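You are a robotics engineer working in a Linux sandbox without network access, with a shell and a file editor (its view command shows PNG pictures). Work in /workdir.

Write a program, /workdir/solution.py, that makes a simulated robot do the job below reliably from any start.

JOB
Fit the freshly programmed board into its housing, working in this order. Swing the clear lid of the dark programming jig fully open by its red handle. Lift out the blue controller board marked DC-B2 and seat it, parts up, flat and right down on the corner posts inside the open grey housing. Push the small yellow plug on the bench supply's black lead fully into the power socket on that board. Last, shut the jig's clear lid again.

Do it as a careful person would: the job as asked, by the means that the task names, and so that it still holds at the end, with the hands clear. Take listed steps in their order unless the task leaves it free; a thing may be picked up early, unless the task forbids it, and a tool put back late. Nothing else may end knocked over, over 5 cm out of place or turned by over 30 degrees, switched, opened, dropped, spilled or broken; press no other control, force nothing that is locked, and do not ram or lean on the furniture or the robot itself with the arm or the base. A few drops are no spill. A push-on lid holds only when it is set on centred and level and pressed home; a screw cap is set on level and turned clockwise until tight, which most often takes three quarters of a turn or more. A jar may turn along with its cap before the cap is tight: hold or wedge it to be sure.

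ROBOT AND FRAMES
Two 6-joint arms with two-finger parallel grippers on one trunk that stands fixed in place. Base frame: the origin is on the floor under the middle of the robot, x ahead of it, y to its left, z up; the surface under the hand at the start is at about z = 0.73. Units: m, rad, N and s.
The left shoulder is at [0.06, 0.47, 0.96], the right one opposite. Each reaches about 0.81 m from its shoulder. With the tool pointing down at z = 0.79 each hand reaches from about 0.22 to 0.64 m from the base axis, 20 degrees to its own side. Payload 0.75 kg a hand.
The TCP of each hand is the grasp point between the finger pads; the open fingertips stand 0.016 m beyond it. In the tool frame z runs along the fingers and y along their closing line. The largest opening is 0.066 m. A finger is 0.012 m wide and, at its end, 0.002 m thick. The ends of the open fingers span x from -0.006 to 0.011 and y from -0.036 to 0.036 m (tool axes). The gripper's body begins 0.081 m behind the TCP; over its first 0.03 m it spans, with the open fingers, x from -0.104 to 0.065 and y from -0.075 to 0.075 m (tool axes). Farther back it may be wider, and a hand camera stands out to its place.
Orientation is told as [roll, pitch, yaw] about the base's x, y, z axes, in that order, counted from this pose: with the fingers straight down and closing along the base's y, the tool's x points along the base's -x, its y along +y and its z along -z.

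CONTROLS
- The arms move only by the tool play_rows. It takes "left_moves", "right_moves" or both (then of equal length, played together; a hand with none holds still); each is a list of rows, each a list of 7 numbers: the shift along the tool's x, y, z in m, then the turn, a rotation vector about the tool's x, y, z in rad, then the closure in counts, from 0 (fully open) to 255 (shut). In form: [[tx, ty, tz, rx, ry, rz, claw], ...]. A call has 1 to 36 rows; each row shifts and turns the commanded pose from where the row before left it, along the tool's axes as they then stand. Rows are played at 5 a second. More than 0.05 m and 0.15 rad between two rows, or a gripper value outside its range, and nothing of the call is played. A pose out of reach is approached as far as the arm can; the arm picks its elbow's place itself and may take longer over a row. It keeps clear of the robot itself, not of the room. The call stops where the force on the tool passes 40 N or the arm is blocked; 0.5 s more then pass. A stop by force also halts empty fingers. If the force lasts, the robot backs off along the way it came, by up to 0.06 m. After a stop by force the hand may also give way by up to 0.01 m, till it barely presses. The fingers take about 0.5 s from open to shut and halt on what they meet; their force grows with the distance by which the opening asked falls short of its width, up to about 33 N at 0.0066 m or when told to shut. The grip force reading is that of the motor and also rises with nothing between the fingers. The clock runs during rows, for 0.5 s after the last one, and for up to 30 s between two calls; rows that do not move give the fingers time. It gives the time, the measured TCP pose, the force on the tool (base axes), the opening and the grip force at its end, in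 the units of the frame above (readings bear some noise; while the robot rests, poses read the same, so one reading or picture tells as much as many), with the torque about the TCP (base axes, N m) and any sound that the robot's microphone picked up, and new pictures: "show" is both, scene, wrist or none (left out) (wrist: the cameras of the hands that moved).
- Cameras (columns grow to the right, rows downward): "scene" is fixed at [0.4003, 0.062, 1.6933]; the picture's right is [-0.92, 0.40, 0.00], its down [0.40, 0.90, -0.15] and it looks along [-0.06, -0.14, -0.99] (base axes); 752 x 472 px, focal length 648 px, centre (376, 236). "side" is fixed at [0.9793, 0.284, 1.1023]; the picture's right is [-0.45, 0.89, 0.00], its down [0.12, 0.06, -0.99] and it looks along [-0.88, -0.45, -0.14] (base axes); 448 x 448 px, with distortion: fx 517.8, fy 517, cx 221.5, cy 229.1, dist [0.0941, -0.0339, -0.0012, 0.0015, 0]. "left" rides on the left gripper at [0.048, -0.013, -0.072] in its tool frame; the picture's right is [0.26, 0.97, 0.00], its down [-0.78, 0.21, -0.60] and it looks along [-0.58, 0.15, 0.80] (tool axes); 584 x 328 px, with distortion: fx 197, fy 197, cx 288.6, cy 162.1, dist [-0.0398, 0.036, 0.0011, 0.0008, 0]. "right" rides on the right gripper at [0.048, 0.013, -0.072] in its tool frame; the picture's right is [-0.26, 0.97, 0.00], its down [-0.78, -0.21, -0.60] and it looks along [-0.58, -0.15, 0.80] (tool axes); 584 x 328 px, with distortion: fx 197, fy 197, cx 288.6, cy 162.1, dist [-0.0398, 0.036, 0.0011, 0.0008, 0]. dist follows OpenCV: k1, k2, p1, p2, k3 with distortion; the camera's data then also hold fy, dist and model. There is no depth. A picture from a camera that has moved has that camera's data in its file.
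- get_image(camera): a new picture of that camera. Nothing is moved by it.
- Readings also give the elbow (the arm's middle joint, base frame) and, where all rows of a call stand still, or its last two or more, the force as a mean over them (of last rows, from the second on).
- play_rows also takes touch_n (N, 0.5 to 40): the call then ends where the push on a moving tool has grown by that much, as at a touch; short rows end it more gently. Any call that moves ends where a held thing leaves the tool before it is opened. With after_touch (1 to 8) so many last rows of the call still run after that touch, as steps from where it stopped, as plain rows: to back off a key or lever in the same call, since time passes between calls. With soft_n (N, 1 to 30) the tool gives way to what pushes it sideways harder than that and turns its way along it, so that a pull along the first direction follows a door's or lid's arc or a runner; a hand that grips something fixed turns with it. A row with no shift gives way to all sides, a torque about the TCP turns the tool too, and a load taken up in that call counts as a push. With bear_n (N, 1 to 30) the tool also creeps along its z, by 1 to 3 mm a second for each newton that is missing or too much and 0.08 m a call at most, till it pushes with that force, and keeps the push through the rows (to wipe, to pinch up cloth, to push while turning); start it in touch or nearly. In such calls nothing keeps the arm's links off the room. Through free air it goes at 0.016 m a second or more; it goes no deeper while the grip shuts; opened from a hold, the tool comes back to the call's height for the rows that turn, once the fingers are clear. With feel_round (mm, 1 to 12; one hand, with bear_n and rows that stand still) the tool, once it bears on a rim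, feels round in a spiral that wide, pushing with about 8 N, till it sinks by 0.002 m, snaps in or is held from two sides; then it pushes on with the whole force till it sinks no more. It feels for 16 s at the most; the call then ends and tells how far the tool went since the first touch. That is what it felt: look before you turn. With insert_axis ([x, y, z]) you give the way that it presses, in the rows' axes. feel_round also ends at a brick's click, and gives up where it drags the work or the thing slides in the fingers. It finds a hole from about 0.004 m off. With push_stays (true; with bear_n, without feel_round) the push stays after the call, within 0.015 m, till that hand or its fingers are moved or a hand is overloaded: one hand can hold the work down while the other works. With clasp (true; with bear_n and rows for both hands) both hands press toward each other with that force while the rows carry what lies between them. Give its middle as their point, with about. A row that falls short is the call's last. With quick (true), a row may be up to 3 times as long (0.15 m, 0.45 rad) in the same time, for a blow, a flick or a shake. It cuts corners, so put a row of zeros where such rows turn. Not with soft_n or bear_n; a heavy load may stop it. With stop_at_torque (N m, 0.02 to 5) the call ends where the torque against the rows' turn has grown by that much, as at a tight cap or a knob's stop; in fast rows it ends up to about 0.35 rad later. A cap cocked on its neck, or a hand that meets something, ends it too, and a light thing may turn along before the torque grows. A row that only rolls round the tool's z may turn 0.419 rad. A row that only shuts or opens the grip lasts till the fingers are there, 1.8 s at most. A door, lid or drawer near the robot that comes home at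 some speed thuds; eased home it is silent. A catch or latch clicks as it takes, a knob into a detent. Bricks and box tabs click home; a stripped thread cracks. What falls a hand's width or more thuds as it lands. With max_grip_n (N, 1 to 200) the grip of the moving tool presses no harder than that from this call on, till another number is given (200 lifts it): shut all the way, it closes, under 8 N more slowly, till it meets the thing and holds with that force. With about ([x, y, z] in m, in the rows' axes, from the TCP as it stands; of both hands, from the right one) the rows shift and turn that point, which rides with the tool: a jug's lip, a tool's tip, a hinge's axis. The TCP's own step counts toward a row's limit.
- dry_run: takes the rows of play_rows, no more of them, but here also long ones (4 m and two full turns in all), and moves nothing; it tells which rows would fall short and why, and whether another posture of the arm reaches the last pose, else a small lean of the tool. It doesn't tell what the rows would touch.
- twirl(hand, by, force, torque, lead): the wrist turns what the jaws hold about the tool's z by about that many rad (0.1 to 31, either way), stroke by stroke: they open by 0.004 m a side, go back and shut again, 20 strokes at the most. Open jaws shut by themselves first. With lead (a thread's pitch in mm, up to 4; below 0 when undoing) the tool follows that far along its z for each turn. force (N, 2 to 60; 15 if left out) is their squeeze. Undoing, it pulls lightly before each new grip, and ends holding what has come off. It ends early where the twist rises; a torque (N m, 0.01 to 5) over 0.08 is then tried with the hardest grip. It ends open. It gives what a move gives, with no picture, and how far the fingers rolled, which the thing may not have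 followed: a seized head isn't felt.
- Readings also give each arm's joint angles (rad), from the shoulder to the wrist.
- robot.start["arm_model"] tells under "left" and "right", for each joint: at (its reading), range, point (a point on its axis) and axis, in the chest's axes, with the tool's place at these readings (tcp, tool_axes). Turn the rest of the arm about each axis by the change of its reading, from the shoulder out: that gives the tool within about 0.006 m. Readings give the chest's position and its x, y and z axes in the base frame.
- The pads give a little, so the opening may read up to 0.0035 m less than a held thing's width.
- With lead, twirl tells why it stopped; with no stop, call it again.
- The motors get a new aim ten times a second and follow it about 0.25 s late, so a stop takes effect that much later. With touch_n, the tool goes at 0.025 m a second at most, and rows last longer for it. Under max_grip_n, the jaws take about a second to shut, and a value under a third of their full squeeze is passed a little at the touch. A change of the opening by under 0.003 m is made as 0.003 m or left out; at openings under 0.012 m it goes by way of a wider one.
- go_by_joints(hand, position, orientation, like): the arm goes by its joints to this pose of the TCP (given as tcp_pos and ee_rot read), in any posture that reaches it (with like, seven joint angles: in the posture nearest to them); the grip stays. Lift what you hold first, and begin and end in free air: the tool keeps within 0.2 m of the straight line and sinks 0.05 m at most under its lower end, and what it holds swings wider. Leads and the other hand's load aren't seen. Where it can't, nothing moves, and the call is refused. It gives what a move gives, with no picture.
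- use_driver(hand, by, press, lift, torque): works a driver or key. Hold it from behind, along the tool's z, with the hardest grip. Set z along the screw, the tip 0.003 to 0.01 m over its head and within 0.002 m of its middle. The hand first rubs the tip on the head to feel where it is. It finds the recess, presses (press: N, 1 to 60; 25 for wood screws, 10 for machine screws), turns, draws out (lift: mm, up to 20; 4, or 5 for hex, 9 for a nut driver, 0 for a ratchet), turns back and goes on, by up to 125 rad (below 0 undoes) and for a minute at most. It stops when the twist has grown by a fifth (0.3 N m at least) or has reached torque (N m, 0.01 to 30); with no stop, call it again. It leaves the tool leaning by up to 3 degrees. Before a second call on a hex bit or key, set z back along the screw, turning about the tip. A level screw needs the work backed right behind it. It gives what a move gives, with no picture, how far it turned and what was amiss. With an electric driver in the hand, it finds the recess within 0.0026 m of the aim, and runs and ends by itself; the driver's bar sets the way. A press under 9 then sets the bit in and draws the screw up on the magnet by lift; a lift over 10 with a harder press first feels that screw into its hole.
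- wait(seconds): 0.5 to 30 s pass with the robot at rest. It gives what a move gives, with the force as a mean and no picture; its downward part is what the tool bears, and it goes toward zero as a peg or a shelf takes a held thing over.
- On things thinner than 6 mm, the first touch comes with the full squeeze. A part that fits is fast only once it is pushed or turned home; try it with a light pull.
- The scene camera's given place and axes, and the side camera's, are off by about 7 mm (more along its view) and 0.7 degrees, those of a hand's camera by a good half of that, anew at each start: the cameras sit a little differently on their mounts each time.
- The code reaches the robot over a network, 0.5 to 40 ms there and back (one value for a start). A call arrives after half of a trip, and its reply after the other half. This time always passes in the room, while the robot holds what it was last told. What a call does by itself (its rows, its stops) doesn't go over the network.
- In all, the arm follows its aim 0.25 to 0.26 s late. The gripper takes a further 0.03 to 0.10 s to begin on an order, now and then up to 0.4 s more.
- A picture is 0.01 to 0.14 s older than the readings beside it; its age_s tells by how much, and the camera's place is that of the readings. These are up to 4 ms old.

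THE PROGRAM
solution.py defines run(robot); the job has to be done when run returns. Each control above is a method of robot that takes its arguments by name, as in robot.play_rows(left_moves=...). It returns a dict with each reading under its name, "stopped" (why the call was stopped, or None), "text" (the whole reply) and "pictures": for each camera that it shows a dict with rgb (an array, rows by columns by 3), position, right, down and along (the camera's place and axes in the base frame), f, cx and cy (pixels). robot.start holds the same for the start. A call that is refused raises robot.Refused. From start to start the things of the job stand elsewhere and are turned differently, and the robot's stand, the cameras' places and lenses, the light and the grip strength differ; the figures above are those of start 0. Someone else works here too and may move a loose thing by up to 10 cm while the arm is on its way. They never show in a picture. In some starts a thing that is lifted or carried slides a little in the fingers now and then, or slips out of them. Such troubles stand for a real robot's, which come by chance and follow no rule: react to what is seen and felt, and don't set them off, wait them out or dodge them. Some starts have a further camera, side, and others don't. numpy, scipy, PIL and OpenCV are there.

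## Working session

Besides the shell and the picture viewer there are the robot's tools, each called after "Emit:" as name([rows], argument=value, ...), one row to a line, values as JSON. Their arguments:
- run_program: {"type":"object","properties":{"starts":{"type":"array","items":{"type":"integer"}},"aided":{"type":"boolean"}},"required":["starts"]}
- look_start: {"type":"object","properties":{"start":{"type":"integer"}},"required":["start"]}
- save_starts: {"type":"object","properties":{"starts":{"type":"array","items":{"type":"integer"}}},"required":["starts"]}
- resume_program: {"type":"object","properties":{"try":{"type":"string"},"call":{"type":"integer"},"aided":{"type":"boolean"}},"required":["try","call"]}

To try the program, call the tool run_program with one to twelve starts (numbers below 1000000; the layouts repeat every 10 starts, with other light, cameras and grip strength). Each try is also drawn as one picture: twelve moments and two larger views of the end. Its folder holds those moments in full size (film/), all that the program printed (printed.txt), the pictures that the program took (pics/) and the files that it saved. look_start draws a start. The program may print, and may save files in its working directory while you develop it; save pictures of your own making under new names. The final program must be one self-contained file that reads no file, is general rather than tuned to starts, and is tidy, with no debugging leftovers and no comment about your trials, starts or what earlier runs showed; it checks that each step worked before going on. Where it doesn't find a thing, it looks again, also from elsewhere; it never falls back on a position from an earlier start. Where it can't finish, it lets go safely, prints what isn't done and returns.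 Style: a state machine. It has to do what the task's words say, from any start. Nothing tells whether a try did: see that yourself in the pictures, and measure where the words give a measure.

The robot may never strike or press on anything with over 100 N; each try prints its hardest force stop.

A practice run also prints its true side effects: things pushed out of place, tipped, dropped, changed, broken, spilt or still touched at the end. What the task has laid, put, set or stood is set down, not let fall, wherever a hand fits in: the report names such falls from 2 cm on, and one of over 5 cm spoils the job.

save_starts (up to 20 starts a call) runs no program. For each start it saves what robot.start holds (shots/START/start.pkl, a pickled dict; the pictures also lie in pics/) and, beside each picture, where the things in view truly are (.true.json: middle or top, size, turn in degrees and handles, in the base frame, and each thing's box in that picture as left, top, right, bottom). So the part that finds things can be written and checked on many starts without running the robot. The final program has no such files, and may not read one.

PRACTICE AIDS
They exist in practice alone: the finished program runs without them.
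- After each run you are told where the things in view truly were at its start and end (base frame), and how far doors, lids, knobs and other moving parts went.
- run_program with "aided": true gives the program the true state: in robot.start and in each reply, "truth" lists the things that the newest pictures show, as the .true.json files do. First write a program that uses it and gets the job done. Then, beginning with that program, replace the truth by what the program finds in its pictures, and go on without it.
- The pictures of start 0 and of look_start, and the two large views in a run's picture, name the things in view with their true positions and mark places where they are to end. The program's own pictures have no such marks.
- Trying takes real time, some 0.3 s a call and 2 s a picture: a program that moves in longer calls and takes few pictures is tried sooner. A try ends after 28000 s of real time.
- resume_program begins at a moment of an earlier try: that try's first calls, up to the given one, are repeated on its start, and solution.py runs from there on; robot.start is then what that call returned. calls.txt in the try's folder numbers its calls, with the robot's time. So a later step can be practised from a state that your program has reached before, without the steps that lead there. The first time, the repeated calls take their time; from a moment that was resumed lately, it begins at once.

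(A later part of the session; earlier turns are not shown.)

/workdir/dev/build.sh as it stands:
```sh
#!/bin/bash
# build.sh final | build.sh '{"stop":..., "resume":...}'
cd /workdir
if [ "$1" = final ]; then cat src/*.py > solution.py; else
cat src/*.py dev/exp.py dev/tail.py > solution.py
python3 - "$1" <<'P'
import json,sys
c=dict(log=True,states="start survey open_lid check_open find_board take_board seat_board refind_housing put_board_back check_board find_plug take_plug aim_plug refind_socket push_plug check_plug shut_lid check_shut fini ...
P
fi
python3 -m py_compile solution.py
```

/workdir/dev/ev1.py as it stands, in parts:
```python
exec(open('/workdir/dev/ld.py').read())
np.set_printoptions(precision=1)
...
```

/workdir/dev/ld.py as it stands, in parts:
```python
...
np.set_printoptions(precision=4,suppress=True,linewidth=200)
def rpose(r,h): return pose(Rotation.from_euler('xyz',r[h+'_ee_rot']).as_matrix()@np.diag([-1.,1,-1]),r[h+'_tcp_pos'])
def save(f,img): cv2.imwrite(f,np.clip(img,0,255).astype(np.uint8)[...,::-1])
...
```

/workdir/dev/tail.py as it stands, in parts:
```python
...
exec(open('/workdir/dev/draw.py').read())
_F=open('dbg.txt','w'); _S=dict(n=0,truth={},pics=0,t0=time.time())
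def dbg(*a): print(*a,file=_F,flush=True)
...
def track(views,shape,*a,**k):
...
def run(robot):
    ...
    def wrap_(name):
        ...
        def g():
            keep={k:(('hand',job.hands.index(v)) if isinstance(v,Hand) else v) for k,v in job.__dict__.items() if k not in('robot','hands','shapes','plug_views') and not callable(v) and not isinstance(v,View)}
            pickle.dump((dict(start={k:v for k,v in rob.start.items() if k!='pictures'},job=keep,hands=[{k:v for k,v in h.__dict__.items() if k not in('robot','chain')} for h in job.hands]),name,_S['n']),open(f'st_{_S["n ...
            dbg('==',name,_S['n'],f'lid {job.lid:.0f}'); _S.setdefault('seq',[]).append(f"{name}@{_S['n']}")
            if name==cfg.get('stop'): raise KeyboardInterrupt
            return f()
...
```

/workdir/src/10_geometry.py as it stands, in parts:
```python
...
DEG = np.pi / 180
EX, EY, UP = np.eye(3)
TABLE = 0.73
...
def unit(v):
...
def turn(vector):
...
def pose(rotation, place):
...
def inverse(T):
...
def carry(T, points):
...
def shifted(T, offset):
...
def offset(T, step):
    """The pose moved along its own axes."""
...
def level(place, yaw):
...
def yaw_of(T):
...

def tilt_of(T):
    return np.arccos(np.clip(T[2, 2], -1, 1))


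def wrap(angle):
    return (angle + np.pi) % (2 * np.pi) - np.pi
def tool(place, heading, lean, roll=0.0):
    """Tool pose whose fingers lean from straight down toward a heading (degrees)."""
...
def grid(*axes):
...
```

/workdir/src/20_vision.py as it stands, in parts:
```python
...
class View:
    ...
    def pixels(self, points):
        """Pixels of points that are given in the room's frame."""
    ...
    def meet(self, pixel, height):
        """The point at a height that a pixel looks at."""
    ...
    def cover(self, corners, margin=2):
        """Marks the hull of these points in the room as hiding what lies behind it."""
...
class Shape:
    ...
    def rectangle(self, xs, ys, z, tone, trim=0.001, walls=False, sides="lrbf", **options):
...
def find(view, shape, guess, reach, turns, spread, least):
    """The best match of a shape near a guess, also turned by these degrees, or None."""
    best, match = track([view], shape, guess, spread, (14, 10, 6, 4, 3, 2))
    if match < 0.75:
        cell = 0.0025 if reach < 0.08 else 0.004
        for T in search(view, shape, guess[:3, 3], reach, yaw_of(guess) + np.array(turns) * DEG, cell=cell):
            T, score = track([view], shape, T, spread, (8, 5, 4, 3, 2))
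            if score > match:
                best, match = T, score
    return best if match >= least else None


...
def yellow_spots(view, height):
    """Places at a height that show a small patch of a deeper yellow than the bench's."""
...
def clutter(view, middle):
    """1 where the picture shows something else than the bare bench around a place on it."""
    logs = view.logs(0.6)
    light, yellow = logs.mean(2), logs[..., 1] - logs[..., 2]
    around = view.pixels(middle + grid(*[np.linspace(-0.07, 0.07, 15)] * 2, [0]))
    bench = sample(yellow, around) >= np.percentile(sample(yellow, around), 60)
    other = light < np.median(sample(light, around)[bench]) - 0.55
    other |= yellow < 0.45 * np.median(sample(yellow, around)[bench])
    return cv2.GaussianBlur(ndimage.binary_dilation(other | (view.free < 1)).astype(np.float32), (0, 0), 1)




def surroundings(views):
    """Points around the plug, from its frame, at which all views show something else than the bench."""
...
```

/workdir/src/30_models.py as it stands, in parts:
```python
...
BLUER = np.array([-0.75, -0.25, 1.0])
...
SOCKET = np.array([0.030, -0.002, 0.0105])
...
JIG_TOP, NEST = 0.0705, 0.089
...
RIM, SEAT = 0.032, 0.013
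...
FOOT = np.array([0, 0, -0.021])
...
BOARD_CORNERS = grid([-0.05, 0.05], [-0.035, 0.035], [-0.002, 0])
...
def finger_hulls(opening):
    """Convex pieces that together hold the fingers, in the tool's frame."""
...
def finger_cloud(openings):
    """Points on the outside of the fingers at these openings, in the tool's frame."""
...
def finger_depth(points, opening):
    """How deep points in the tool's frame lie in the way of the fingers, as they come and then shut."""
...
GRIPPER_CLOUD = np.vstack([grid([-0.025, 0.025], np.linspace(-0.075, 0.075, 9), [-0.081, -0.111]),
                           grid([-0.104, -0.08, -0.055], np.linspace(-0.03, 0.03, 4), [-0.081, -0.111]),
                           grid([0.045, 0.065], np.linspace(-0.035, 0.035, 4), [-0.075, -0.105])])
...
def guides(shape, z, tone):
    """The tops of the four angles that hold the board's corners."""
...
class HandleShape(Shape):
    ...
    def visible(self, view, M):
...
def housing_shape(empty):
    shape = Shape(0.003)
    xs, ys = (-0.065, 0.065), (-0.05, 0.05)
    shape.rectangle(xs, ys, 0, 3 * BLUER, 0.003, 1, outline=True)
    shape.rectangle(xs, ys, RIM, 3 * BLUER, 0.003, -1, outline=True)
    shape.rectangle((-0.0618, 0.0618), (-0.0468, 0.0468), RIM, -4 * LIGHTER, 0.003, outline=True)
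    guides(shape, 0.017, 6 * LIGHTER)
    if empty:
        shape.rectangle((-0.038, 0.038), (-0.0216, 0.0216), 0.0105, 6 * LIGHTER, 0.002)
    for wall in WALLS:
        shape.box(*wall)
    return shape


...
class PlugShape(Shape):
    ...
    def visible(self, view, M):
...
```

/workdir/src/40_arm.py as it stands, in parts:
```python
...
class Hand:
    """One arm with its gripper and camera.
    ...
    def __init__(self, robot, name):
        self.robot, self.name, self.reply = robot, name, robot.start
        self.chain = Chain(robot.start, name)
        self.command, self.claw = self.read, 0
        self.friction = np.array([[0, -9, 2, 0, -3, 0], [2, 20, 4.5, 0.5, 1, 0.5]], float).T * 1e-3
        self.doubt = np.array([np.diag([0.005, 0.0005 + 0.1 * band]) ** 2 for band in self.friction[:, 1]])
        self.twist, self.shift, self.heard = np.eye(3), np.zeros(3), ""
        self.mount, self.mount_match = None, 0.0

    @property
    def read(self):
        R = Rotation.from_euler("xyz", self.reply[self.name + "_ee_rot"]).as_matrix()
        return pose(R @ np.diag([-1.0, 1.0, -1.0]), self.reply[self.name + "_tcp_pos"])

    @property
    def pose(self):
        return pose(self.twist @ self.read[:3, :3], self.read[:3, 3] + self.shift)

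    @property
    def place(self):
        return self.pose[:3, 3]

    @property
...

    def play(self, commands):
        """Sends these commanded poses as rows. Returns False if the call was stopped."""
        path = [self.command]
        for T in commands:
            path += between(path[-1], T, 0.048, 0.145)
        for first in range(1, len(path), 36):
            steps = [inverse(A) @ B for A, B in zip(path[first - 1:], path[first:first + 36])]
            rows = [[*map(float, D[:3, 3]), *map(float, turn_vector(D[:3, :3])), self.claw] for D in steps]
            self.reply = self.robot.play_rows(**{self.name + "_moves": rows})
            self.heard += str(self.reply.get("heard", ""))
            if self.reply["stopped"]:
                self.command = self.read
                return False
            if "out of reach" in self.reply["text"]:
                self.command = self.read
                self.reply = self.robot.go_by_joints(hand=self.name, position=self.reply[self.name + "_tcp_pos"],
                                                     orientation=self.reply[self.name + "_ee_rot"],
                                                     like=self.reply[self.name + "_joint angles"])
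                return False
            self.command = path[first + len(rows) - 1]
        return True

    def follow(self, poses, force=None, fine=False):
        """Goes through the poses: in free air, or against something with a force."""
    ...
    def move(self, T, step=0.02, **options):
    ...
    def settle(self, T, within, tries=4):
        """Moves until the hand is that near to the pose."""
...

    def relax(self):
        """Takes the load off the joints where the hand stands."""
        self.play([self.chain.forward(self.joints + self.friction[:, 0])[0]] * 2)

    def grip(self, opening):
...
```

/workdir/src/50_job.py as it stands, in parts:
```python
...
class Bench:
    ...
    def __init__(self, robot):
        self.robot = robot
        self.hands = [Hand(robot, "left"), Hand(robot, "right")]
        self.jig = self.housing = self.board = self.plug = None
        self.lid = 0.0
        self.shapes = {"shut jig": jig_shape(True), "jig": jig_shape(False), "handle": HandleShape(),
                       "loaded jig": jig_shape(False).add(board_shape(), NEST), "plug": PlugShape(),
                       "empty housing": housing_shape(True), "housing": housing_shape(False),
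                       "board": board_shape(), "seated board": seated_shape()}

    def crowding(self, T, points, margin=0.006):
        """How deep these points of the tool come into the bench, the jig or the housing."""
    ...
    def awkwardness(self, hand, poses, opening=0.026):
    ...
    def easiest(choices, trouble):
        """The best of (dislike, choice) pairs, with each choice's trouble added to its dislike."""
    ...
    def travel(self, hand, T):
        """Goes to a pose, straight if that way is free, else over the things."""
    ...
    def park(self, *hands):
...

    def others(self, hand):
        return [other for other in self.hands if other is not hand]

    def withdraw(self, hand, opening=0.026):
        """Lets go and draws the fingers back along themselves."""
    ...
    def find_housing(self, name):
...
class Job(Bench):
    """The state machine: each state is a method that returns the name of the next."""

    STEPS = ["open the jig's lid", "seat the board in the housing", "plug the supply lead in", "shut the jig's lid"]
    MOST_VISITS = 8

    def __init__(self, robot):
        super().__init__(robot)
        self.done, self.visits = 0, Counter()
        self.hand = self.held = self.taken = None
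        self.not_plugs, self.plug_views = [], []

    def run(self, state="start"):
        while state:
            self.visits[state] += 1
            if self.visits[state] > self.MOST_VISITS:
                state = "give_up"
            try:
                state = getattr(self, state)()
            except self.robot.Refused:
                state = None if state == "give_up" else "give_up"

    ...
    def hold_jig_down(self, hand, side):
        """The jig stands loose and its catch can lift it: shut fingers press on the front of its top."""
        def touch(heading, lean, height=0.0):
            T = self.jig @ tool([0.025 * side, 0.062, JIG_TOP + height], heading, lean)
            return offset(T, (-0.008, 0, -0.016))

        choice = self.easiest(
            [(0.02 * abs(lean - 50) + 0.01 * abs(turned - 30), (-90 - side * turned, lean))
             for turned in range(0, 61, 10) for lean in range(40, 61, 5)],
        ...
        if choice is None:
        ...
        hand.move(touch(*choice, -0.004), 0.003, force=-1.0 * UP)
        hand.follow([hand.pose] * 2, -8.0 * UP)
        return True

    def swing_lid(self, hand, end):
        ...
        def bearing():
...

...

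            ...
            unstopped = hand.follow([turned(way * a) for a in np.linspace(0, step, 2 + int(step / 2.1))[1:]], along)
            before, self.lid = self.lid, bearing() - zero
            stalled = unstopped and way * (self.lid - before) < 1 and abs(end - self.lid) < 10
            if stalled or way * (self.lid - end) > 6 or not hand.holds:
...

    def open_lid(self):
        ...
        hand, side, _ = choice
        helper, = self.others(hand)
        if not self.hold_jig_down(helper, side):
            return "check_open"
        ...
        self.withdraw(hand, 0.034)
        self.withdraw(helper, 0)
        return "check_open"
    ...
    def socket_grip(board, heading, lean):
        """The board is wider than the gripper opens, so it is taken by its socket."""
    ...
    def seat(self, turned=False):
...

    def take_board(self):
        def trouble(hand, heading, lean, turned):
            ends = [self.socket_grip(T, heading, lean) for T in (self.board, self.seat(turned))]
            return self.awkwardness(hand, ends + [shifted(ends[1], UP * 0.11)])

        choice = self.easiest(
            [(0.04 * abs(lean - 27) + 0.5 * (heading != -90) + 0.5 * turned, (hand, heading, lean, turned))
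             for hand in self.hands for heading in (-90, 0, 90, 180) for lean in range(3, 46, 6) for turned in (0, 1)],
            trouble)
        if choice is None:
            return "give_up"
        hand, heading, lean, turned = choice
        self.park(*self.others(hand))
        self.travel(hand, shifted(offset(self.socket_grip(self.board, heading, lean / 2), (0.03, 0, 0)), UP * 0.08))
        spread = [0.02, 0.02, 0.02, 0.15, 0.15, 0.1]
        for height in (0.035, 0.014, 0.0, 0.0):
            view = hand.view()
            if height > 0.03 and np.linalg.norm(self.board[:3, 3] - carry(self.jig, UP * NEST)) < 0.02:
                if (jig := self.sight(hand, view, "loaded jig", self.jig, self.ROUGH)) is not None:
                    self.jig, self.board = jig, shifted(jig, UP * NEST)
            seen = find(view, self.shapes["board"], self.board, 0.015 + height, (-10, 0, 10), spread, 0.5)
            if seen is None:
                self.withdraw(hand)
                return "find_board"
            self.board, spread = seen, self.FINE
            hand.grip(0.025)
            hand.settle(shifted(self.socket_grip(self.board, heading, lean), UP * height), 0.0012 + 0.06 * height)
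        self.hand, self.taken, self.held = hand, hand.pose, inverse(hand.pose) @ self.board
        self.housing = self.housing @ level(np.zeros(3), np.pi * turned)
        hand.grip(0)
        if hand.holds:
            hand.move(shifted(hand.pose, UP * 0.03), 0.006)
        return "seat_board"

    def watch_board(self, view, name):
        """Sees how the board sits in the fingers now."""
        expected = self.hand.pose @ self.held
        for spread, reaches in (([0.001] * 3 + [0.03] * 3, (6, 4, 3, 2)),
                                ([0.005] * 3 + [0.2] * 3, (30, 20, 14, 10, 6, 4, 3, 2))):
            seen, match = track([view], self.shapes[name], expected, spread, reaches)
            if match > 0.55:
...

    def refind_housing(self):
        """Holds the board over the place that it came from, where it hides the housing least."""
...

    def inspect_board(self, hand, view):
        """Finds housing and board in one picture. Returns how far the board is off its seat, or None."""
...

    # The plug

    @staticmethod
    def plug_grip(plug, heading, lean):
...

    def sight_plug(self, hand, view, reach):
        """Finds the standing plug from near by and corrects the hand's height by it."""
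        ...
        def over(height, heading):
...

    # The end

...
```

```bash
cd /workdir && python3 - <<'E'
def sub(f,*pairs):
    s=open(f).read()
    for a,b in pairs:
        assert s.count(a)==1,(f,s.count(a),a[:70])
        s=s.replace(a,b)
    open(f,'w').write(s)
sub('src/10_geometry.py',('''def tilt_of(T):
    return np.arccos(np.clip(T[2, 2], -1, 1))


''',''))
sub('dev/tail.py',("_F=open(","def tilt_of(T): return np.arccos(np.clip(T[2, 2], -1, 1))\n_F=open("),
    ("if k not in('robot','chain')}","if k not in('robot','chain','other')}"))
sub('dev/ld.py',("def rpose(","def tilt_of(T): return np.arccos(np.clip(T[2, 2], -1, 1))\ndef rpose("))
sub('src/20_vision.py',('''    if match < 0.75:
        cell''','''    if match < 0.75:
        cell'''),
 ('''            if score > match:
                best, match = T, score
''','''            if score > max(match, bar):
                best, match = T, score
'''),
 ('''        cell = 0.0025 if reach < 0.08 else 0.004
''','''        cell, bar = 0.0025 if reach < 0.08 else 0.004, match + 0.1 * (match >= least)
'''),
 ('''(0, 0), 1)




def surr''','''(0, 0), 1)


def surr'''))
sub('src/30_models.py',("shape.rectangle(xs, ys, 0, 3 * BLUER, 0.003, 1, outline=True)","shape.rectangle(xs, ys, 0.0025, 3 * BLUER, 0.003, 1, outline=True)"),
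 ("guides(shape, 0.017, 6","guides(shape, 0.0168, 6"),("(-0.038, 0.038), (-0.0216, 0.0216), 0.0105","(-0.0383, 0.0383), (-0.022, 0.022), 0.0106"))
sub('src/40_arm.py',
 ("self.robot, self.name, self.reply = robot, name, robot.start\n","self.robot, self.name, self.reply, self.other = robot, name, robot.start, None\n"),
 ('''    def play(self, commands):
''','''    def body(self, T):
        """Points on the fingers, the gripper and the forearm with the tool at a pose."""
        forearm = np.linspace(carry(T, (0, 0, -0.2)), self.chain.shoulder + 0.2 * UP, 10)
        return np.vstack([carry(T, finger_cloud([self.opening])), carry(T, GRIPPER_CLOUD), forearm])

    def call(self, control, **arguments):
        """After a stop, the commanded poses of both hands are the measured ones."""
        reply = control(**arguments)
        self.heard += str(reply.get("heard", ""))
        for hand in (self, self.other):
            hand.reply = reply
            if reply["stopped"]:
                hand.command = hand.read

    def play(self, commands):
'''),
 ('''            self.reply = self.robot.play_rows(**{self.name + "_moves": rows})
            self.heard += str(self.reply.get("heard", ""))
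            if self.reply["stopped"]:
                self.command = self.read
                return False
''','''            self.call(self.robot.play_rows, **{self.name + "_moves": rows})
            if self.reply["stopped"]:
                return False
'''),
 ('''                self.reply = self.robot.go_by_joints(hand=self.name, position=self.reply[self.name + "_tcp_pos"],
                                                     orientation=self.reply[self.name + "_ee_rot"],
                                                     like=self.reply[self.name + "_joint angles"])
''','''                self.call(self.robot.go_by_joints, hand=self.name, position=self.reply[self.name + "_tcp_pos"],
                          orientation=self.reply[self.name + "_ee_rot"], like=self.reply[self.name + "_joint angles"])
'''),
 ('''    def relax(self):
''','''    def press(self, force):
        return self.follow([self.pose] * 2, -force * UP)

    def relax(self):
'''))
s=open('src/50_job.py').read()
head=s[:s.index("    def take_board(self):")]
tail=s[s.index("    # The end"):]
mid='''    def take_board(self):
        def trouble(hand, heading, lean, turned):
            ends = [self.socket_grip(T, heading, lean) for T in (self.board, self.seat(turned))]
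            return self.awkwardness(hand, ends + [shifted(ends[1], UP * 0.11)])

        if self.plugged is not None:
            return self.grip_board(self.hand, self.plugged)
        choice = self.easiest(
            [(0.04 * abs(lean - 27) + 0.5 * (heading != -90) + 0.5 * turned, (hand, heading, lean, turned))
             for hand in self.hands for heading in (-90, 0, 90, 180) for lean in range(3, 46, 6) for turned in (0, 1)],
            trouble)
        if choice is None:
            return "give_up"
        hand, heading, lean, turned = choice
        self.housing = self.seat(turned) @ level(-UP * SEAT, 0)
        self.park(hand.other)
        self.travel(hand, shifted(offset(self.socket_grip(self.board, heading, lean / 2), (0.03, 0, 0)), UP * 0.08))
        if np.linalg.norm(self.board[:3, 3] - carry(self.jig, UP * NEST)) < 0.02:
            if (jig := self.sight(hand, hand.view(), "loaded jig", self.jig, self.ROUGH)) is not None:
                self.jig, self.board = jig, shifted(jig, UP * NEST)
        return self.grip_board(hand, self.socket_grip(np.eye(4), heading, lean))

    def grip_board(self, hand, grip):
        """Closes in on a grip, which is given in the board's frame, and lifts the board."""
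        spread = [0.02, 0.02, 0.02, 0.15, 0.15, 0.1]
        for height in (0.035, 0.014, 0.0, 0.0):
            name = "seated board" if self.in_housing(self.board) else "board"
            seen = find(hand.view(), self.shapes[name], self.board, 0.015 + height, (-10, 0, 10), spread, 0.5)
            if seen is None:
                self.withdraw(hand)
                return "find_board"
            self.board, spread = seen, self.FINE
            hand.grip(0.025)
            hand.settle(shifted(self.board @ grip, UP * height), 0.0012 + 0.06 * height)
        self.hand, self.taken, self.held = hand, hand.pose, inverse(hand.pose) @ self.board
        hand.grip(0)
        if hand.holds:
            hand.move(shifted(hand.pose, UP * 0.03), 0.006)
        return "seat_board"

    def in_housing(self, board):
        return (abs(carry(inverse(self.seat()), board[:3, 3])) < 0.018).all()

    def watch_board(self, view):
        """Sees how the board sits in the fingers now, and marks what it hides."""
        expected = self.hand.pose @ self.held
        shape = self.shapes["seated board" if self.in_housing(expected) else "board"]
        for spread, reaches in (([0.001] * 3 + [0.03] * 3, (6, 4, 3, 2)),
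                                ([0.005] * 3 + [0.2] * 3, (30, 20, 14, 10, 6, 4, 3, 2))):
            seen, match = track([view], shape, expected, spread, reaches)
            if match > 0.55:
                self.held = inverse(self.hand.pose) @ seen
                view.cover(carry(seen, BOARD_CORNERS))
                return True
        return False

    def lookout(self, view, height):
        """The board's pose at a height over its seat that lets the camera see most of the housing."""
        def merit(board):
            T = board @ inverse(self.held)
            seen = self.shapes["empty housing"].visible(view, inverse(T @ self.hand.mount) @ self.housing)
            return len(seen) - 5000 * self.crowding(board, BOARD_CORNERS) - 10 * self.awkwardness(self.hand, [T])

        steps = np.array([-1, 0, 1]) * (height - 0.028) * 0.9
        return max((offset(self.seat(), step) for step in grid(steps, steps, [height])), key=merit)

    def seat_board(self):
        hand = self.hand
        if not hand.holds:
            self.withdraw(hand)
            return "find_board"
        if not self.watch_board(view := hand.view()):
            return "put_board_back"
        board, spread = hand.pose @ self.held, self.ROUGH
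        high = max(board[2, 3], TABLE + SEAT + 0.05)
        for T in (board, self.lookout(view, 0.07)):
            if hand.holds:
                hand.move(shifted(T, UP * (high - T[2, 3])) @ inverse(self.held))
        for height in (0.07, 0.045, 0.028, 0.011, 0.008):
            if hand.holds:
                board = self.lookout(view, height) if height > 0.03 else shifted(self.seat(), UP * height)
                hand.settle(board @ inverse(self.held), 0.0005 + 0.05 * height)
            if not hand.holds:
                return "seat_board"
            if not self.watch_board(view := hand.view()):
                return "put_board_back"
            seen = self.sight(hand, view, "empty housing", self.housing, spread, 0.01 + 0.6 * height,
                              0.6 if height > 0.02 else 0.45)
            if seen is None:
                return "refind_housing"
            self.housing, spread = seen, self.FINE
        hand.settle(shifted(self.seat(), UP * 0.008) @ inverse(self.held), 0.0008)
        hand.move(shifted(self.seat(), -UP * 0.002) @ inverse(self.held), 0.003, force=-0.5 * UP)
        self.withdraw(hand, 0.025)
        return "check_board" if self.plugged is None else "check_plug"

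'''
mid+=s[s.index("    def refind_housing(self):"):s.index("    def inspect_board(self")]
mid+='''    def look_down(self, hand, heading):
        """A picture of the housing from above."""
        self.travel(hand, offset(tool(carry(self.housing, UP * 0.115), heading, 18), (0.035, 0, 0)))
        hand.grip(hand.WIDEST)
        return hand.view()

    def inspect_board(self, hand, view):
        """Finds housing and board in one picture. Returns how far the board's corners are off their seat."""
        housing = self.sight(hand, view, "housing", self.housing, self.ROUGH)
        if housing is None:
            return None
        self.housing = housing
        board = find(view, self.shapes["seated board"], self.seat(), 0.03, (-10, 0, 10),
                     [0.01, 0.01, 0.006, 0.08, 0.08, 0.1], 0.5)
        if board is None:
            return None
        self.board = board
        return carry(inverse(self.seat()) @ board, BOARD_CORNERS) - BOARD_CORNERS

    @staticmethod
    def sits_home(offs):
        off = np.mean(offs, 0)
        return off[:, 2].max() < 0.003 and abs(off[:, :2]).max() < 0.004

    def check_board(self):
        hand = self.hand
        offs = [self.inspect_board(hand, self.look_down(hand, hand.heading + turned)) for turned in (0, 25)]
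        offs = [off for off in offs if off is not None]
        if not offs:
            return "find_board"
        if not self.sits_home(offs):
            return "take_board"
        self.done = max(self.done, 2)
        return "find_plug"

'''
mid+=s[s.index("    # The plug\n"):s.index("    def sight_plug(self")]
mid+='''    def sight_plug(self, hand, view, reach, least):
        """Finds the standing plug from near by; a clear sight of it also corrects the hand's height."""
        starts = [self.plug] + [level(spot, 0) for spot in yellow_spots(view, self.plug[2, 3] - 0.002)
                                if np.linalg.norm(spot - self.plug[:3, 3]) < reach]
        seen, match = max((track([view], self.shapes["plug"], T, [0.02, 0.02, 0.002, 0.03, 0.03, 0.001],
                                 (10, 6, 4, 3, 2)) for T in starts), key=lambda fit: fit[1])
        if match < least:
            return False
        rise = 0.4 * (match > 0.8) * (TABLE - FOOT[2] - seen[2, 3])
        hand.shift, view.pose = hand.shift + UP * rise, shifted(view.pose, UP * rise)
        self.plug = level(view.meet(view.pixels(seen[:3, 3] + UP * rise), TABLE - FOOT[2]), 0)
        return True

    def take_plug(self):
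        place = self.plug[:3, 3]
        hand = min(self.hands, key=lambda hand: np.linalg.norm(place - hand.chain.shoulder))
        self.park(hand.other)
        radial, views = self.radial(hand, place), []
        self.sight(hand, self.look_down(hand, radial), "housing", self.housing, self.ROUGH)
        for away, turned, reach in ((0.11, 30, 0.13), (0.08, -35, 0.04)):
            hovers = [offset(tool(self.plug[:3, 3], radial + turned, lean), (0, 0, -away)) for lean in range(10, 46, 7)]
            self.travel(hand, min(hovers, key=lambda T: self.awkwardness(hand, [T], hand.WIDEST)))
            view = hand.view()
            if self.sight_plug(hand, view, reach, 0.5):
                views.append((view, self.plug))
        if not views:
            self.not_plugs.append(place)
            return "find_plug"
        if np.linalg.norm(self.plug[:3, 3] - place) < 0.04:
            views += self.plug_views
        things = surroundings(views)

        def dislike(heading, lean):
            """Whatever stands in the fingers' way, the lead above all, may knock the plug over."""
            met = finger_depth(carry(inverse(self.plug_grip(np.eye(4), heading, lean)), things), 0.026)
            return 0.03 * np.clip(1 + met / 0.004, 0, 1).sum() + 0.002 * (lean - 10) ** 2 + 0.004 * abs(heading)

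        choice = self.easiest(
            [(dislike(radial + turned, lean), (radial + turned, lean))
             for turned in range(-120, 121, 10) for lean in (5, 12, 18, 24, 30, 36)],
            lambda heading, lean: self.awkwardness(
                hand, [offset(self.plug_grip(self.plug, heading, lean), (0, 0, -away)) for away in (0, 0.06)]))
        if choice is None:
            return "give_up"
        hand.grip(0.026)
        for away in (0.075, 0.045, 0.022, 0.0):
            hand.settle(offset(self.plug_grip(self.plug, *choice), (0, 0, -away)), 0.001 + 0.05 * away)
            if away and not self.sight_plug(hand, hand.view(), 0.02 + away, 0.3):
                self.withdraw(hand, 0.026)
                return "find_plug"
        self.hand, self.taken = hand, hand.pose
        self.held = inverse(hand.pose) @ self.plug @ level(np.zeros(3), choice[0] * DEG)
        self.held[1, 3] = 0
        self.pinched = self.held
        hand.grip(0)
        if hand.holds:
            hand.move(shifted(hand.pose, UP * 0.055), 0.01)
        return "aim_plug"

    def stand_by(self, helper, poses):
        """Brings the free hand to where its camera sees the socket from another side than the working one's."""
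        socket, body = carry(self.seat(), SOCKET), np.vstack([self.hand.body(T) for T in poses])

        def spot(heading, lean, far):
            T = tool(np.zeros(3), heading, lean)
            eye = socket + turn(UP * heading * DEG) @ [-far, 0, 0.75 * far]
            return shifted(T, eye - carry(T, helper.mount[:3, 3]))

        def trouble(*choice):
            T = spot(*choice)
            gap = np.linalg.norm(helper.body(T)[:, None] - body, axis=2).min()
            sight = np.linspace(carry(T, helper.mount[:3, 3]), socket, 20)[:-2]
            return self.awkwardness(helper, [T], helper.WIDEST) + 300 * max(0.045 - gap, 0) + 300 * self.crowding(
                np.eye(4), sight)

        radial = self.radial(helper, socket)
        choice = self.easiest(
            [(3 * np.cos((radial + turned - self.hand.heading) * DEG) ** 2 + 20 * far, (radial + turned, lean, far))
             for turned in range(-45, 46, 15) for lean in (15, 25, 35, 42) for far in (0.18, 0.2, 0.22, 0.25)], trouble)
        if choice is not None:
            self.travel(helper, spot(*choice))

    def sight_socket(self, hand, view, spread):
        """Corrects a hand's pose by the board, as far as the plug and the fingers that hold it let it be seen."""
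        holder, free = self.hand, view.free.copy()
        hulls = [carry(holder.pose, hull) for hull in finger_hulls(holder.opening)]
        for hull in hulls + [carry(holder.pose @ self.held, self.shapes["plug"].skin)]:
            view.cover(hull)
        seen = self.sight(hand, view, "seated board", self.seat(), spread, least=0.5)
        if seen is not None:
            self.housing = shifted(seen, -UP * SEAT)
        view.free = free
        view.cover(min(hulls[::2], key=lambda hull: np.linalg.norm(hull.mean(0) - view.pose[:3, 3])), 1)
        return seen is not None

    def watch_plug(self, spread):
        """Sees with both hands' cameras where the socket is, and how the plug has slid or tipped in the fingers."""
        hand, views = self.hand, []
        for eye in (hand, hand.other):
            if self.sight_socket(eye, view := eye.view(), spread):
                views.append(view)
            elif eye is hand:
                return False
        seen, match = track(views, self.shapes["plug"], hand.pose @ self.held,
                            [0.003, 0.001, 0.004, 0.03, 0.12, 0.001], (12, 8, 6, 4, 3, 2), hand.pose @ self.pinched)
        if match > 0.3:
            self.held = inverse(hand.pose) @ seen
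        return True

    def over_socket(self, height, heading):
        return level(carry(self.seat(), SOCKET) - FOOT + UP * height, heading * DEG) @ inverse(self.held)

    def aim_plug(self):
        hand = self.hand
        if not hand.holds:
            self.withdraw(hand)
            return "find_plug"
        choice = self.easiest(
            [(0.004 * abs(heading - hand.heading) + 0.004 * abs(heading), (heading,))
             for heading in range(-130, 131, 10)],
            lambda heading: self.awkwardness(hand, [self.over_socket(height, heading) for height in (0, 0.035)]))
        if choice is None:
            return "give_up"
        for height in (0.035, 0.014, 0.006, 0.005):
            hand.settle(self.over_socket(height, *choice), 0.0006 + 0.08 * height)
            if not hand.holds:
                return "aim_plug"
            if height > 0.03:
                self.stand_by(hand.other, [hand.pose, self.over_socket(0, *choice)])
            if not self.watch_plug(self.ROUGH if height > 0.03 else self.FINE):
                return "refind_socket"
        hand.settle(self.over_socket(0.005, *choice), 0.0008)
        hand.heard = ""
        hand.move(self.over_socket(-0.003, *choice), 0.002, force=-0.5 * UP)
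        return "push_plug"

    def refind_socket(self):
        hand, above = self.hand, shifted(self.taken, UP * 0.06)
        hand.move(shifted(hand.pose, UP * max(0, above[2, 3] - hand.place[2])))
        hand.move(above)
        return "aim_plug" if not hand.holds or self.find_housing("housing") else "give_up"

    def push_plug(self):
        """Pushes harder and harder till the plug snaps in, steering against any drift of the loose housing."""
        hand, touch, steer = self.hand, self.hand.pose, np.zeros(3)
        outward = unit((hand.place - hand.chain.shoulder) * [1, 1, 0])
        for force in np.arange(4, min(14 + 4 * self.visits["push_plug"], 27), 2.0):
            if "snap" in hand.heard or not hand.holds or np.linalg.norm(hand.place - touch[:3, 3]) > 0.007:
                break
            steer -= 500 * (hand.place - touch[:3, 3]) * [1, 1, 0]
            if not hand.follow([shifted(touch, -0.001 * UP)] * 2, force * (0.1 * outward - UP) + steer):
                break
        hand.relax()
        if "snap" in hand.heard:
            self.plugged = inverse(self.seat()) @ touch
            self.withdraw(hand, 0.026)
            return "check_plug"
        hand.move(shifted(hand.pose, UP * 0.02), 0.005)
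        return "aim_plug"

    def check_plug(self):
        """The plug has to stand in the socket, and the board still has to lie right down."""
        hand, offs, gaps = self.hand, [], []
        self.park(hand.other)
        for turned in (0, 30):
            view = self.look_down(hand, self.radial(hand, self.housing[:3, 3]) - turned)
            if (off := self.inspect_board(hand, view)) is not None:
                home = offset(self.board, SOCKET - FOOT)
                seen, match = track([view], self.shapes["plug"], home, [0.004, 0.004, 0.002, 0.1, 0.1, 0.001])
                offs.append(off)
                gaps.append(np.linalg.norm(seen[:3, 3] - home[:3, 3]) if match > 0.4 else 1.0)
        if not offs:
            return "check_plug" if self.find_housing("housing") else "give_up"
        if min(gaps) > 0.005:
            self.plugged = None
            return "find_plug"
        if not self.sits_home(offs):
            return "take_board"
        self.done = 3
        return "shut_lid"

'''
open('src/50_job.py','w').write(head+mid+tail)
sub('src/50_job.py',
 ('''        self.hands = [Hand(robot, "left"), Hand(robot, "right")]
''','''        left, right = self.hands = Hand(robot, "left"), Hand(robot, "right")
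        left.other, right.other = right, left
'''),
 ('''    def others(self, hand):
        return [other for other in self.hands if other is not hand]

''',''),
 ('''        helper, = self.others(hand)
        if not self.hold_jig_down(helper, side):''','''        if not self.hold_jig_down(hand.other, side):'''),
 ("self.withdraw(helper, 0)","self.withdraw(hand.other, 0)"),
 ("        hand.follow([hand.pose] * 2, -8.0 * UP)\n","        hand.press(self.HOLD_DOWN)\n"),
 ("    MOST_VISITS = 8\n","    MOST_VISITS = 8\n    HOLD_DOWN = 8.0\n"),
 ("            before, self.lid = self.lid, bearing() - zero\n","""            if not unstopped and hand.other.claw == 255:
                hand.other.relax()
                hand.other.press(self.HOLD_DOWN)
            before, self.lid = self.lid, bearing() - zero
"""),
 ("self.hand = self.held = self.taken = None","self.hand = self.held = self.taken = self.pinched = self.plugged = None"),
)
sub('src/50_job.py',("""                hand.other.relax()
                hand.other.press""","""                hand.other.press"""))
sub('src/40_arm.py',('''    @property
    def joints(self):''','''    @property
    def heading(self):
        return yaw_of(self.pose[:3, :3] @ turn(UP * np.pi / 2)) / DEG - 90

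    @property
    def joints(self):'''))
E
cat > dev/exp.py <<'E'

_wp = Job.watch_plug
def _wp2(s, *a):
    r = _wp(s, *a); T = _S['truth']
    try:
        b = T['controller board']; B = level(np.array(b['centre']) - UP * .004, (b['yaw'] + 180) * DEG); P = inverse(s.seat()) @ s.hand.pose @ s.held
        e = P[:3, :3].T @ (carry(P, [0, 0, -.003]) - carry(inverse(B), T['supply lead plug']['centre']))
        dbg('   plugerr', e * 1e3, 'foot', (carry(P, FOOT) - SOCKET) * 1e3, f"tilt {tilt_of(P)/DEG:.0f}/{T['supply lead plug']['tilt']} held", (inverse(s.pinched) @ s.held)[:3, 3] * 1e3)
    except Exception as ex: dbg('   plugerr', ex)
    return r
Job.watch_plug = _wp2
_sh = Job.sits_home
def _sh2(offs):
    o = np.mean(offs, 0); dbg('   sits', o.mean(0) * 1e3, f'zmax {o[:,2].max()*1e3:.1f} xymax {abs(o[:,:2]).max()*1e3:.1f}', len(offs)); return _sh(offs)
Job.sits_home = staticmethod(_sh2)
E
python3 - <<'E'
exec(open('/workdir/dev/ld.py').read())
for h,l in ((0,0),(40,30),(-100,60),(170,10)):
    print(h, yaw_of(tool([0,0,0],h,l)[:3,:3] @ turn(UP*np.pi/2))/DEG-90)
E
dev/build.sh
```

```text
0 1.4210854715202004e-14
40 40.0
-100 -99.99999999999999
170 -190.0
```

```bash
cd /workdir && cat > dev/sub.py <<'E'
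def sub(f,*pairs):
    f='/workdir/'+f; s=open(f).read()
    for a,b in pairs:
        assert s.count(a)==1,(f,s.count(a),a[:70])
        s=s.replace(a,b)
    open(f,'w').write(s)
E
python3 - <<'E'
exec(open('dev/sub.py').read())
sub('src/40_arm.py',("        return yaw_of(self.pose[:3, :3] @ turn(UP * np.pi / 2)) / DEG - 90\n","        return np.arctan2(-self.pose[0, 1], self.pose[1, 1]) / DEG\n"))
sub('src/50_job.py',
("""            return self.grip_board(self.hand, self.plugged)
""","""            self.travel(self.hand, offset(self.board @ self.plugged, (0, 0, -0.09)))
            return self.grip_board(self.hand, self.plugged)
"""),
('''    @staticmethod
    def easiest(choices, trouble):
        """The best of (dislike, choice) pairs, with each choice's trouble added to its dislike."""
        best, least = None, 60.0
''','''    def easiest(self, choices, trouble):
        """The best of (dislike, choice) pairs, with each one's trouble added; a repeated step varies its choice."""
        best, least = None, 60.0
        choices = [(dislike + self.random.uniform(0, self.repeats), choice) for dislike, choice in choices]
'''),
("        self.lid = 0.0\n        self.shapes","        self.lid, self.repeats, self.random = 0.0, 0, np.random.default_rng(0)\n        self.shapes"),
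("""            self.visits[state] += 1
""","""            self.repeats = max(self.visits[state] - 1, 0)
            self.visits[state] += 1
"""))
E
dev/build.sh
```

```text
(no output)
```

Emit:
run_program(starts=[33,35,36,41], aided=true)

```text
start 33: the program ran to its end; ended at 368 s after 189 calls; force stops 0; side effects: none; picture: runs/021_start33/film.png
truly, at the start (base frame, m): programming jig lid middle [0.452, 0.001, 0.843], turned to -0.0 degrees (shut 0.0, open 95.0); controller board middle [0.449, 0.004, 0.823], turned -135.0 degrees; controller housing top [0.339, -0.156, 0.741], turned -135.0 degrees; supply lead plug middle [0.44, -0.271, 0.748], turned -122.0 degrees; controller housing middle [0.339, -0.156, 0.746], turned -135.0 degrees; firmware dial middle [0.36, 0.043, 0.76], turned to 0.0 degrees (shut 0.0, open 90.0); programming jig power button middle [0.332, 0.003, 0.758], slid to -0.0 (shut 0.0, open 0.002); programming jig plug middle [0.523, -0.198, 0.751], turned -135.0 degrees; memory chip middle [0.33, -0.349, 0.734], turned -138.0 degrees; memory chip middle [0.298, -0.381, 0.734], turned -135.0 degrees; programming jig cord middle [0.501, -0.129, 0.746]; terminal screwdriver middle [0.373, -0.416, 0.738], turned -140.0 degrees; jig test key middle [0.415, 0.086, 0.75], slid to -0.0 (shut 0.0, open 0.002); programming jig middle [0.456, -0.004, 0.788], turned -135.0 degrees; jig program key middle [0.442, 0.113, 0.75], slid to -0.0 (shut 0.0, open 0.002); memory chip middle [0.266, -0.413, 0.734], turned -132.0 degrees
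truly, at the end (base frame, m): programming jig lid middle [0.451, 0.001, 0.843], turned to -0.0 degrees (shut 0.0, open 95.0); controller board middle [0.341, -0.157, 0.747], turned -135.0 degrees; controller housing top [0.34, -0.156, 0.741], turned -135.0 degrees; supply lead plug middle [0.363, -0.137, 0.772], turned -167.0 degrees; memory chip middle [0.298, -0.381, 0.734], turned -135.0 degrees; memory chip middle [0.33, -0.349, 0.734], turned -138.0 degrees; memory chip middle [0.266, -0.413, 0.734], turned -132.0 degrees; terminal screwdriver middle [0.373, -0.416, 0.738], turned -140.0 degrees; chip write key middle [0.438, -0.489, 0.762], slid to -0.0 (shut 0.0, open 0.002); chip erase key middle [0.412, -0.514, 0.762], slid to -0.0 (shut 0.0, open 0.002); chip socket lever middle [0.475, -0.583, 0.814], turned to 85.0 degrees (shut 0.0, open 85.0); lithium cell middle [0.215, -0.531, 0.739], turned -135.0 degrees; chip socket jaw middle [0.467, -0.552, 0.77], slid to 0.0034 (shut 0.0, open 0.003); charger start key middle [0.322, -0.604, 0.76], slid to -0.0 (shut 0.0, open 0.002); controller housing middle [0.34, -0.156, 0.746], turned -135.0 degrees; chip programmer middle [0.46, -0.551, 0.75], turned -135.0 degrees
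truly, parts that move: programming jig lid turns from 0 (shut) to 95 (open) degrees: -0 at the start, -0 to 95 on the way, -0 at the end; firmware dial turns from 0 (shut) to 90 (open) degrees: 0 at the start, 0 to 0 on the way, 0 at the end; programming jig power button slides from 0 (shut) to 2 (open) mm: -0 at the start, -0 to -0 on the way, -0 at the end; jig test key slides from 0 (shut) to 2 (open) mm: -0 at the start, -0 to -0 on the way, -0 at the end; jig program key slides from 0 (shut) to 2 (open) mm: -0 at the start, -0 to -0 on the way, -0 at the end; chip write key slides from 0 (shut) to 2 (open) mm: -0 at the start, -0 to -0 on the way, -0 at the end; chip erase key slides from 0 (shut) to 2 (open) mm: -0 at the start, -0 to -0 on the way, -0 at the end; chip socket lever turns from 0 (shut) to 85 (open) degrees: 85 at the start, 85 to 85 on the way, 85 at the end

start 35: the program ran to its end; ended at 340 s after 168 calls; force stops 0; side effects: none; picture: runs/021_start35/film.png
truly, at the start (base frame, m): programming jig lid middle [0.522, 0.072, 0.843], turned to -0.0 degrees (shut 0.0, open 95.0); controller board middle [0.52, 0.074, 0.823], turned -135.0 degrees; controller housing top [0.41, -0.085, 0.741], turned -135.0 degrees; supply lead plug middle [0.624, -0.174, 0.748], turned 128.0 degrees; firmware dial middle [0.431, 0.114, 0.76], turned to 0.0 degrees (shut 0.0, open 90.0); programming jig power button middle [0.403, 0.074, 0.758], slid to -0.0 (shut 0.0, open 0.002); jig test key middle [0.485, 0.157, 0.75], slid to -0.0 (shut 0.0, open 0.002); jig program key middle [0.512, 0.184, 0.75], slid to -0.0 (shut 0.0, open 0.002); programming jig middle [0.527, 0.067, 0.788], turned -135.0 degrees; controller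 housing middle [0.41, -0.085, 0.746], turned -135.0 degrees; housing cover middle [0.156, -0.226, 0.734], turned -135.0 degrees; memory chip middle [0.4, -0.279, 0.734], turned -138.0 degrees; memory chip middle [0.368, -0.31, 0.734], turned -135.0 degrees
truly, at the end (base frame, m): programming jig lid middle [0.522, 0.073, 0.843], turned to -0.0 degrees (shut 0.0, open 95.0); controller board middle [0.411, -0.082, 0.747], turned -136.0 degrees; controller housing top [0.41, -0.084, 0.741], turned -136.0 degrees; supply lead plug middle [0.434, -0.062, 0.772], turned 79.0 degrees; memory chip middle [0.337, -0.342, 0.734], turned -132.0 degrees; memory chip middle [0.368, -0.31, 0.734], turned -135.0 degrees; lithium cell middle [0.254, -0.428, 0.739], turned -133.0 degrees; lithium cell middle [0.286, -0.46, 0.739], turned -135.0 degrees; lithium cell middle [0.219, -0.393, 0.739], turned -131.0 degrees; memory chip middle [0.4, -0.279, 0.734], turned -138.0 degrees; chip erase key middle [0.483, -0.443, 0.762], slid to -0.0 (shut 0.0, open 0.002); charger start key middle [0.393, -0.533, 0.76], slid to -0.0 (shut 0.0, open 0.002); chip write key middle [0.508, -0.418, 0.762], slid to -0.0 (shut 0.0, open 0.002); terminal screwdriver middle [0.444, -0.345, 0.738], turned -140.0 degrees; chip socket lever middle [0.546, -0.512, 0.814], turned to 85.0 degrees (shut 0.0, open 85.0); charger storage key middle [0.358, -0.568, 0.76], slid to -0.0 (shut 0.0, open 0.002)
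truly, parts that move: programming jig lid turns from 0 (shut) to 95 (open) degrees: -0 at the start, -0 to 95 on the way, -0 at the end; firmware dial turns from 0 (shut) to 90 (open) degrees: 0 at the start, 0 to 0 on the way, 0 at the end; programming jig power button slides from 0 (shut) to 2 (open) mm: -0 at the start, -0 to -0 on the way, -0 at the end; jig test key slides from 0 (shut) to 2 (open) mm: -0 at the start, -0 to -0 on the way, -0 at the end; jig program key slides from 0 (shut) to 2 (open) mm: -0 at the start, -0 to -0 on the way, -0 at the end; chip erase key slides from 0 (shut) to 2 (open) mm: -0 at the start, -0 to -0 on the way, -0 at the end; charger start key slides from 0 (shut) to 2 (open) mm: -0 at the start, -0 to -0 on the way, -0 at the end; chip write key slides from 0 (shut) to 2 (open) mm: -0 at the start, -0 to -0 on the way, -0 at the end

start 36: the program ran to its end; ended at 376 s after 186 calls; force stops 7, the hardest at 40 N; side effects: none; picture: runs/021_start36/film.png
truly, at the start (base frame, m): programming jig lid middle [0.558, 0.036, 0.843], turned to -0.0 degrees (shut 0.0, open 95.0); controller board middle [0.555, 0.039, 0.823], turned -135.0 degrees; controller housing top [0.446, -0.12, 0.741], turned -135.0 degrees; supply lead plug middle [0.558, -0.238, 0.748], turned -11.0 degrees; controller housing middle [0.446, -0.12, 0.746], turned -135.0 degrees; programming jig power button middle [0.438, 0.039, 0.758], slid to -0.0 (shut 0.0, open 0.002); housing cover middle [0.191, -0.262, 0.734], turned -135.0 degrees; firmware dial middle [0.466, 0.078, 0.76], turned to 0.0 degrees (shut 0.0, open 90.0); memory chip middle [0.436, -0.314, 0.734], turned -138.0 degrees; memory chip middle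 [0.404, -0.346, 0.734], turned -135.0 degrees; memory chip middle [0.372, -0.378, 0.734], turned -132.0 degrees
truly, at the end (base frame, m): programming jig lid middle [0.573, 0.016, 0.843], turned to -0.0 degrees (shut 0.0, open 95.0); controller board middle [0.445, -0.119, 0.747], turned -134.0 degrees; controller housing top [0.445, -0.12, 0.741], turned -135.0 degrees; supply lead plug middle [0.467, -0.099, 0.772], turned -55.0 degrees; lithium cell middle [0.254, -0.428, 0.739], turned -131.0 degrees; memory chip middle [0.372, -0.378, 0.734], turned -132.0 degrees; lithium cell middle [0.289, -0.464, 0.739], turned -133.0 degrees; memory chip middle [0.404, -0.346, 0.734], turned -135.0 degrees; housing cover middle [0.191, -0.262, 0.734], turned -135.0 degrees; lithium cell middle [0.321, -0.496, 0.739], turned -135.0 degrees; memory chip middle [0.436, -0.314, 0.734], turned -138.0 degrees; terminal screwdriver middle [0.48, -0.381, 0.738], turned -140.0 degrees; key fob middle [0.173, -0.538, 0.733], turned -120.0 degrees; chip erase key middle [0.518, -0.479, 0.762], slid to -0.0 (shut 0.0, open 0.002); charger start key middle [0.429, -0.568, 0.76], slid to -0.0 (shut 0.0, open 0.002); chip write key middle [0.544, -0.453, 0.762], slid to -0.0 (shut 0.0, open 0.002)
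truly, parts that move: programming jig lid turns from 0 (shut) to 95 (open) degrees: -0 at the start, -0 to 95 on the way, -0 at the end; programming jig power button slides from 0 (shut) to 2 (open) mm: -0 at the start, -0 to -0 on the way, -0 at the end; firmware dial turns from 0 (shut) to 90 (open) degrees: 0 at the start, 0 to 0 on the way, 0 at the end; chip erase key slides from 0 (shut) to 2 (open) mm: -0 at the start, -0 to -0 on the way, -0 at the end; charger start key slides from 0 (shut) to 2 (open) mm: -0 at the start, -0 to -0 on the way, -0 at the end; chip write key slides from 0 (shut) to 2 (open) mm: -0 at the start, -0 to -0 on the way, -0 at the end; jig test key slides from 0 (shut) to 2 (open) mm: -0 at the start, -0 to -0 on the way, -0 at the end; jig program key slides from 0 (shut) to 2 (open) mm: -0 at the start, -0 to -0 on the way, -0 at the end

start 41: the program ran to its end; ended at 342 s after 167 calls; force stops 0; side effects: none; picture: runs/021_start41/film.png
truly, at the start (base frame, m): programming jig lid middle [0.522, 0.072, 0.843], turned to -0.0 degrees (shut 0.0, open 95.0); controller board middle [0.52, 0.074, 0.823], turned -135.0 degrees; controller housing top [0.41, -0.085, 0.741], turned -135.0 degrees; supply lead plug middle [0.443, -0.199, 0.748], turned 125.0 degrees; firmware dial middle [0.431, 0.114, 0.76], turned to 0.0 degrees (shut 0.0, open 90.0); programming jig power button middle [0.403, 0.074, 0.758], slid to -0.0 (shut 0.0, open 0.002); controller housing middle [0.41, -0.085, 0.746], turned -135.0 degrees; jig test key middle [0.485, 0.157, 0.75], slid to -0.0 (shut 0.0, open 0.002); jig program key middle [0.512, 0.184, 0.75], slid to -0.0 (shut 0.0, open 0.002); programming jig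 middle [0.527, 0.067, 0.788], turned -135.0 degrees; housing cover middle [0.156, -0.226, 0.734], turned -135.0 degrees; memory chip middle [0.4, -0.279, 0.734], turned -138.0 degrees; memory chip middle [0.368, -0.31, 0.734], turned -135.0 degrees; memory chip middle [0.337, -0.342, 0.734], turned -132.0 degrees
truly, at the end (base frame, m): programming jig lid middle [0.521, 0.075, 0.843], turned to -0.0 degrees (shut 0.0, open 95.0); controller board middle [0.409, -0.082, 0.747], turned -136.0 degrees; controller housing top [0.409, -0.083, 0.741], turned -136.0 degrees; supply lead plug middle [0.432, -0.063, 0.772], turned 48.0 degrees; memory chip middle [0.337, -0.342, 0.734], turned -132.0 degrees; lithium cell middle [0.254, -0.428, 0.739], turned -133.0 degrees; lithium cell middle [0.219, -0.393, 0.739], turned -131.0 degrees; memory chip middle [0.368, -0.31, 0.734], turned -135.0 degrees; lithium cell middle [0.286, -0.46, 0.739], turned -135.0 degrees; memory chip middle [0.4, -0.279, 0.734], turned -138.0 degrees; chip erase key middle [0.483, -0.443, 0.762], slid to -0.0 (shut 0.0, open 0.002); charger start key middle [0.393, -0.533, 0.76], slid to -0.0 (shut 0.0, open 0.002); terminal screwdriver middle [0.444, -0.345, 0.738], turned -140.0 degrees; chip write key middle [0.508, -0.418, 0.762], slid to -0.0 (shut 0.0, open 0.002); charger storage key middle [0.358, -0.568, 0.76], slid to -0.0 (shut 0.0, open 0.002); housing cover middle [0.156, -0.226, 0.734], turned -135.0 degrees
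truly, parts that move: programming jig lid turns from 0 (shut) to 95 (open) degrees: -0 at the start, -0 to 95 on the way, -0 at the end; firmware dial turns from 0 (shut) to 90 (open) degrees: 0 at the start, 0 to 0 on the way, 0 at the end; programming jig power button slides from 0 (shut) to 2 (open) mm: -0 at the start, -0 to -0 on the way, -0 at the end; jig test key slides from 0 (shut) to 2 (open) mm: -0 at the start, -0 to -0 on the way, -0 at the end; jig program key slides from 0 (shut) to 2 (open) mm: -0 at the start, -0 to -0 on the way, -0 at the end; chip erase key slides from 0 (shut) to 2 (open) mm: -0 at the start, -0 to -0 on the way, -0 at the end; chip write key slides from 0 (shut) to 2 (open) mm: -0 at the start, -0 to -0 on the way, -0 at the end; charger storage key slides from 0 (shut) to 2 (open) mm: -0 at the start, -0 to -0 on the way, -0 at the end
```

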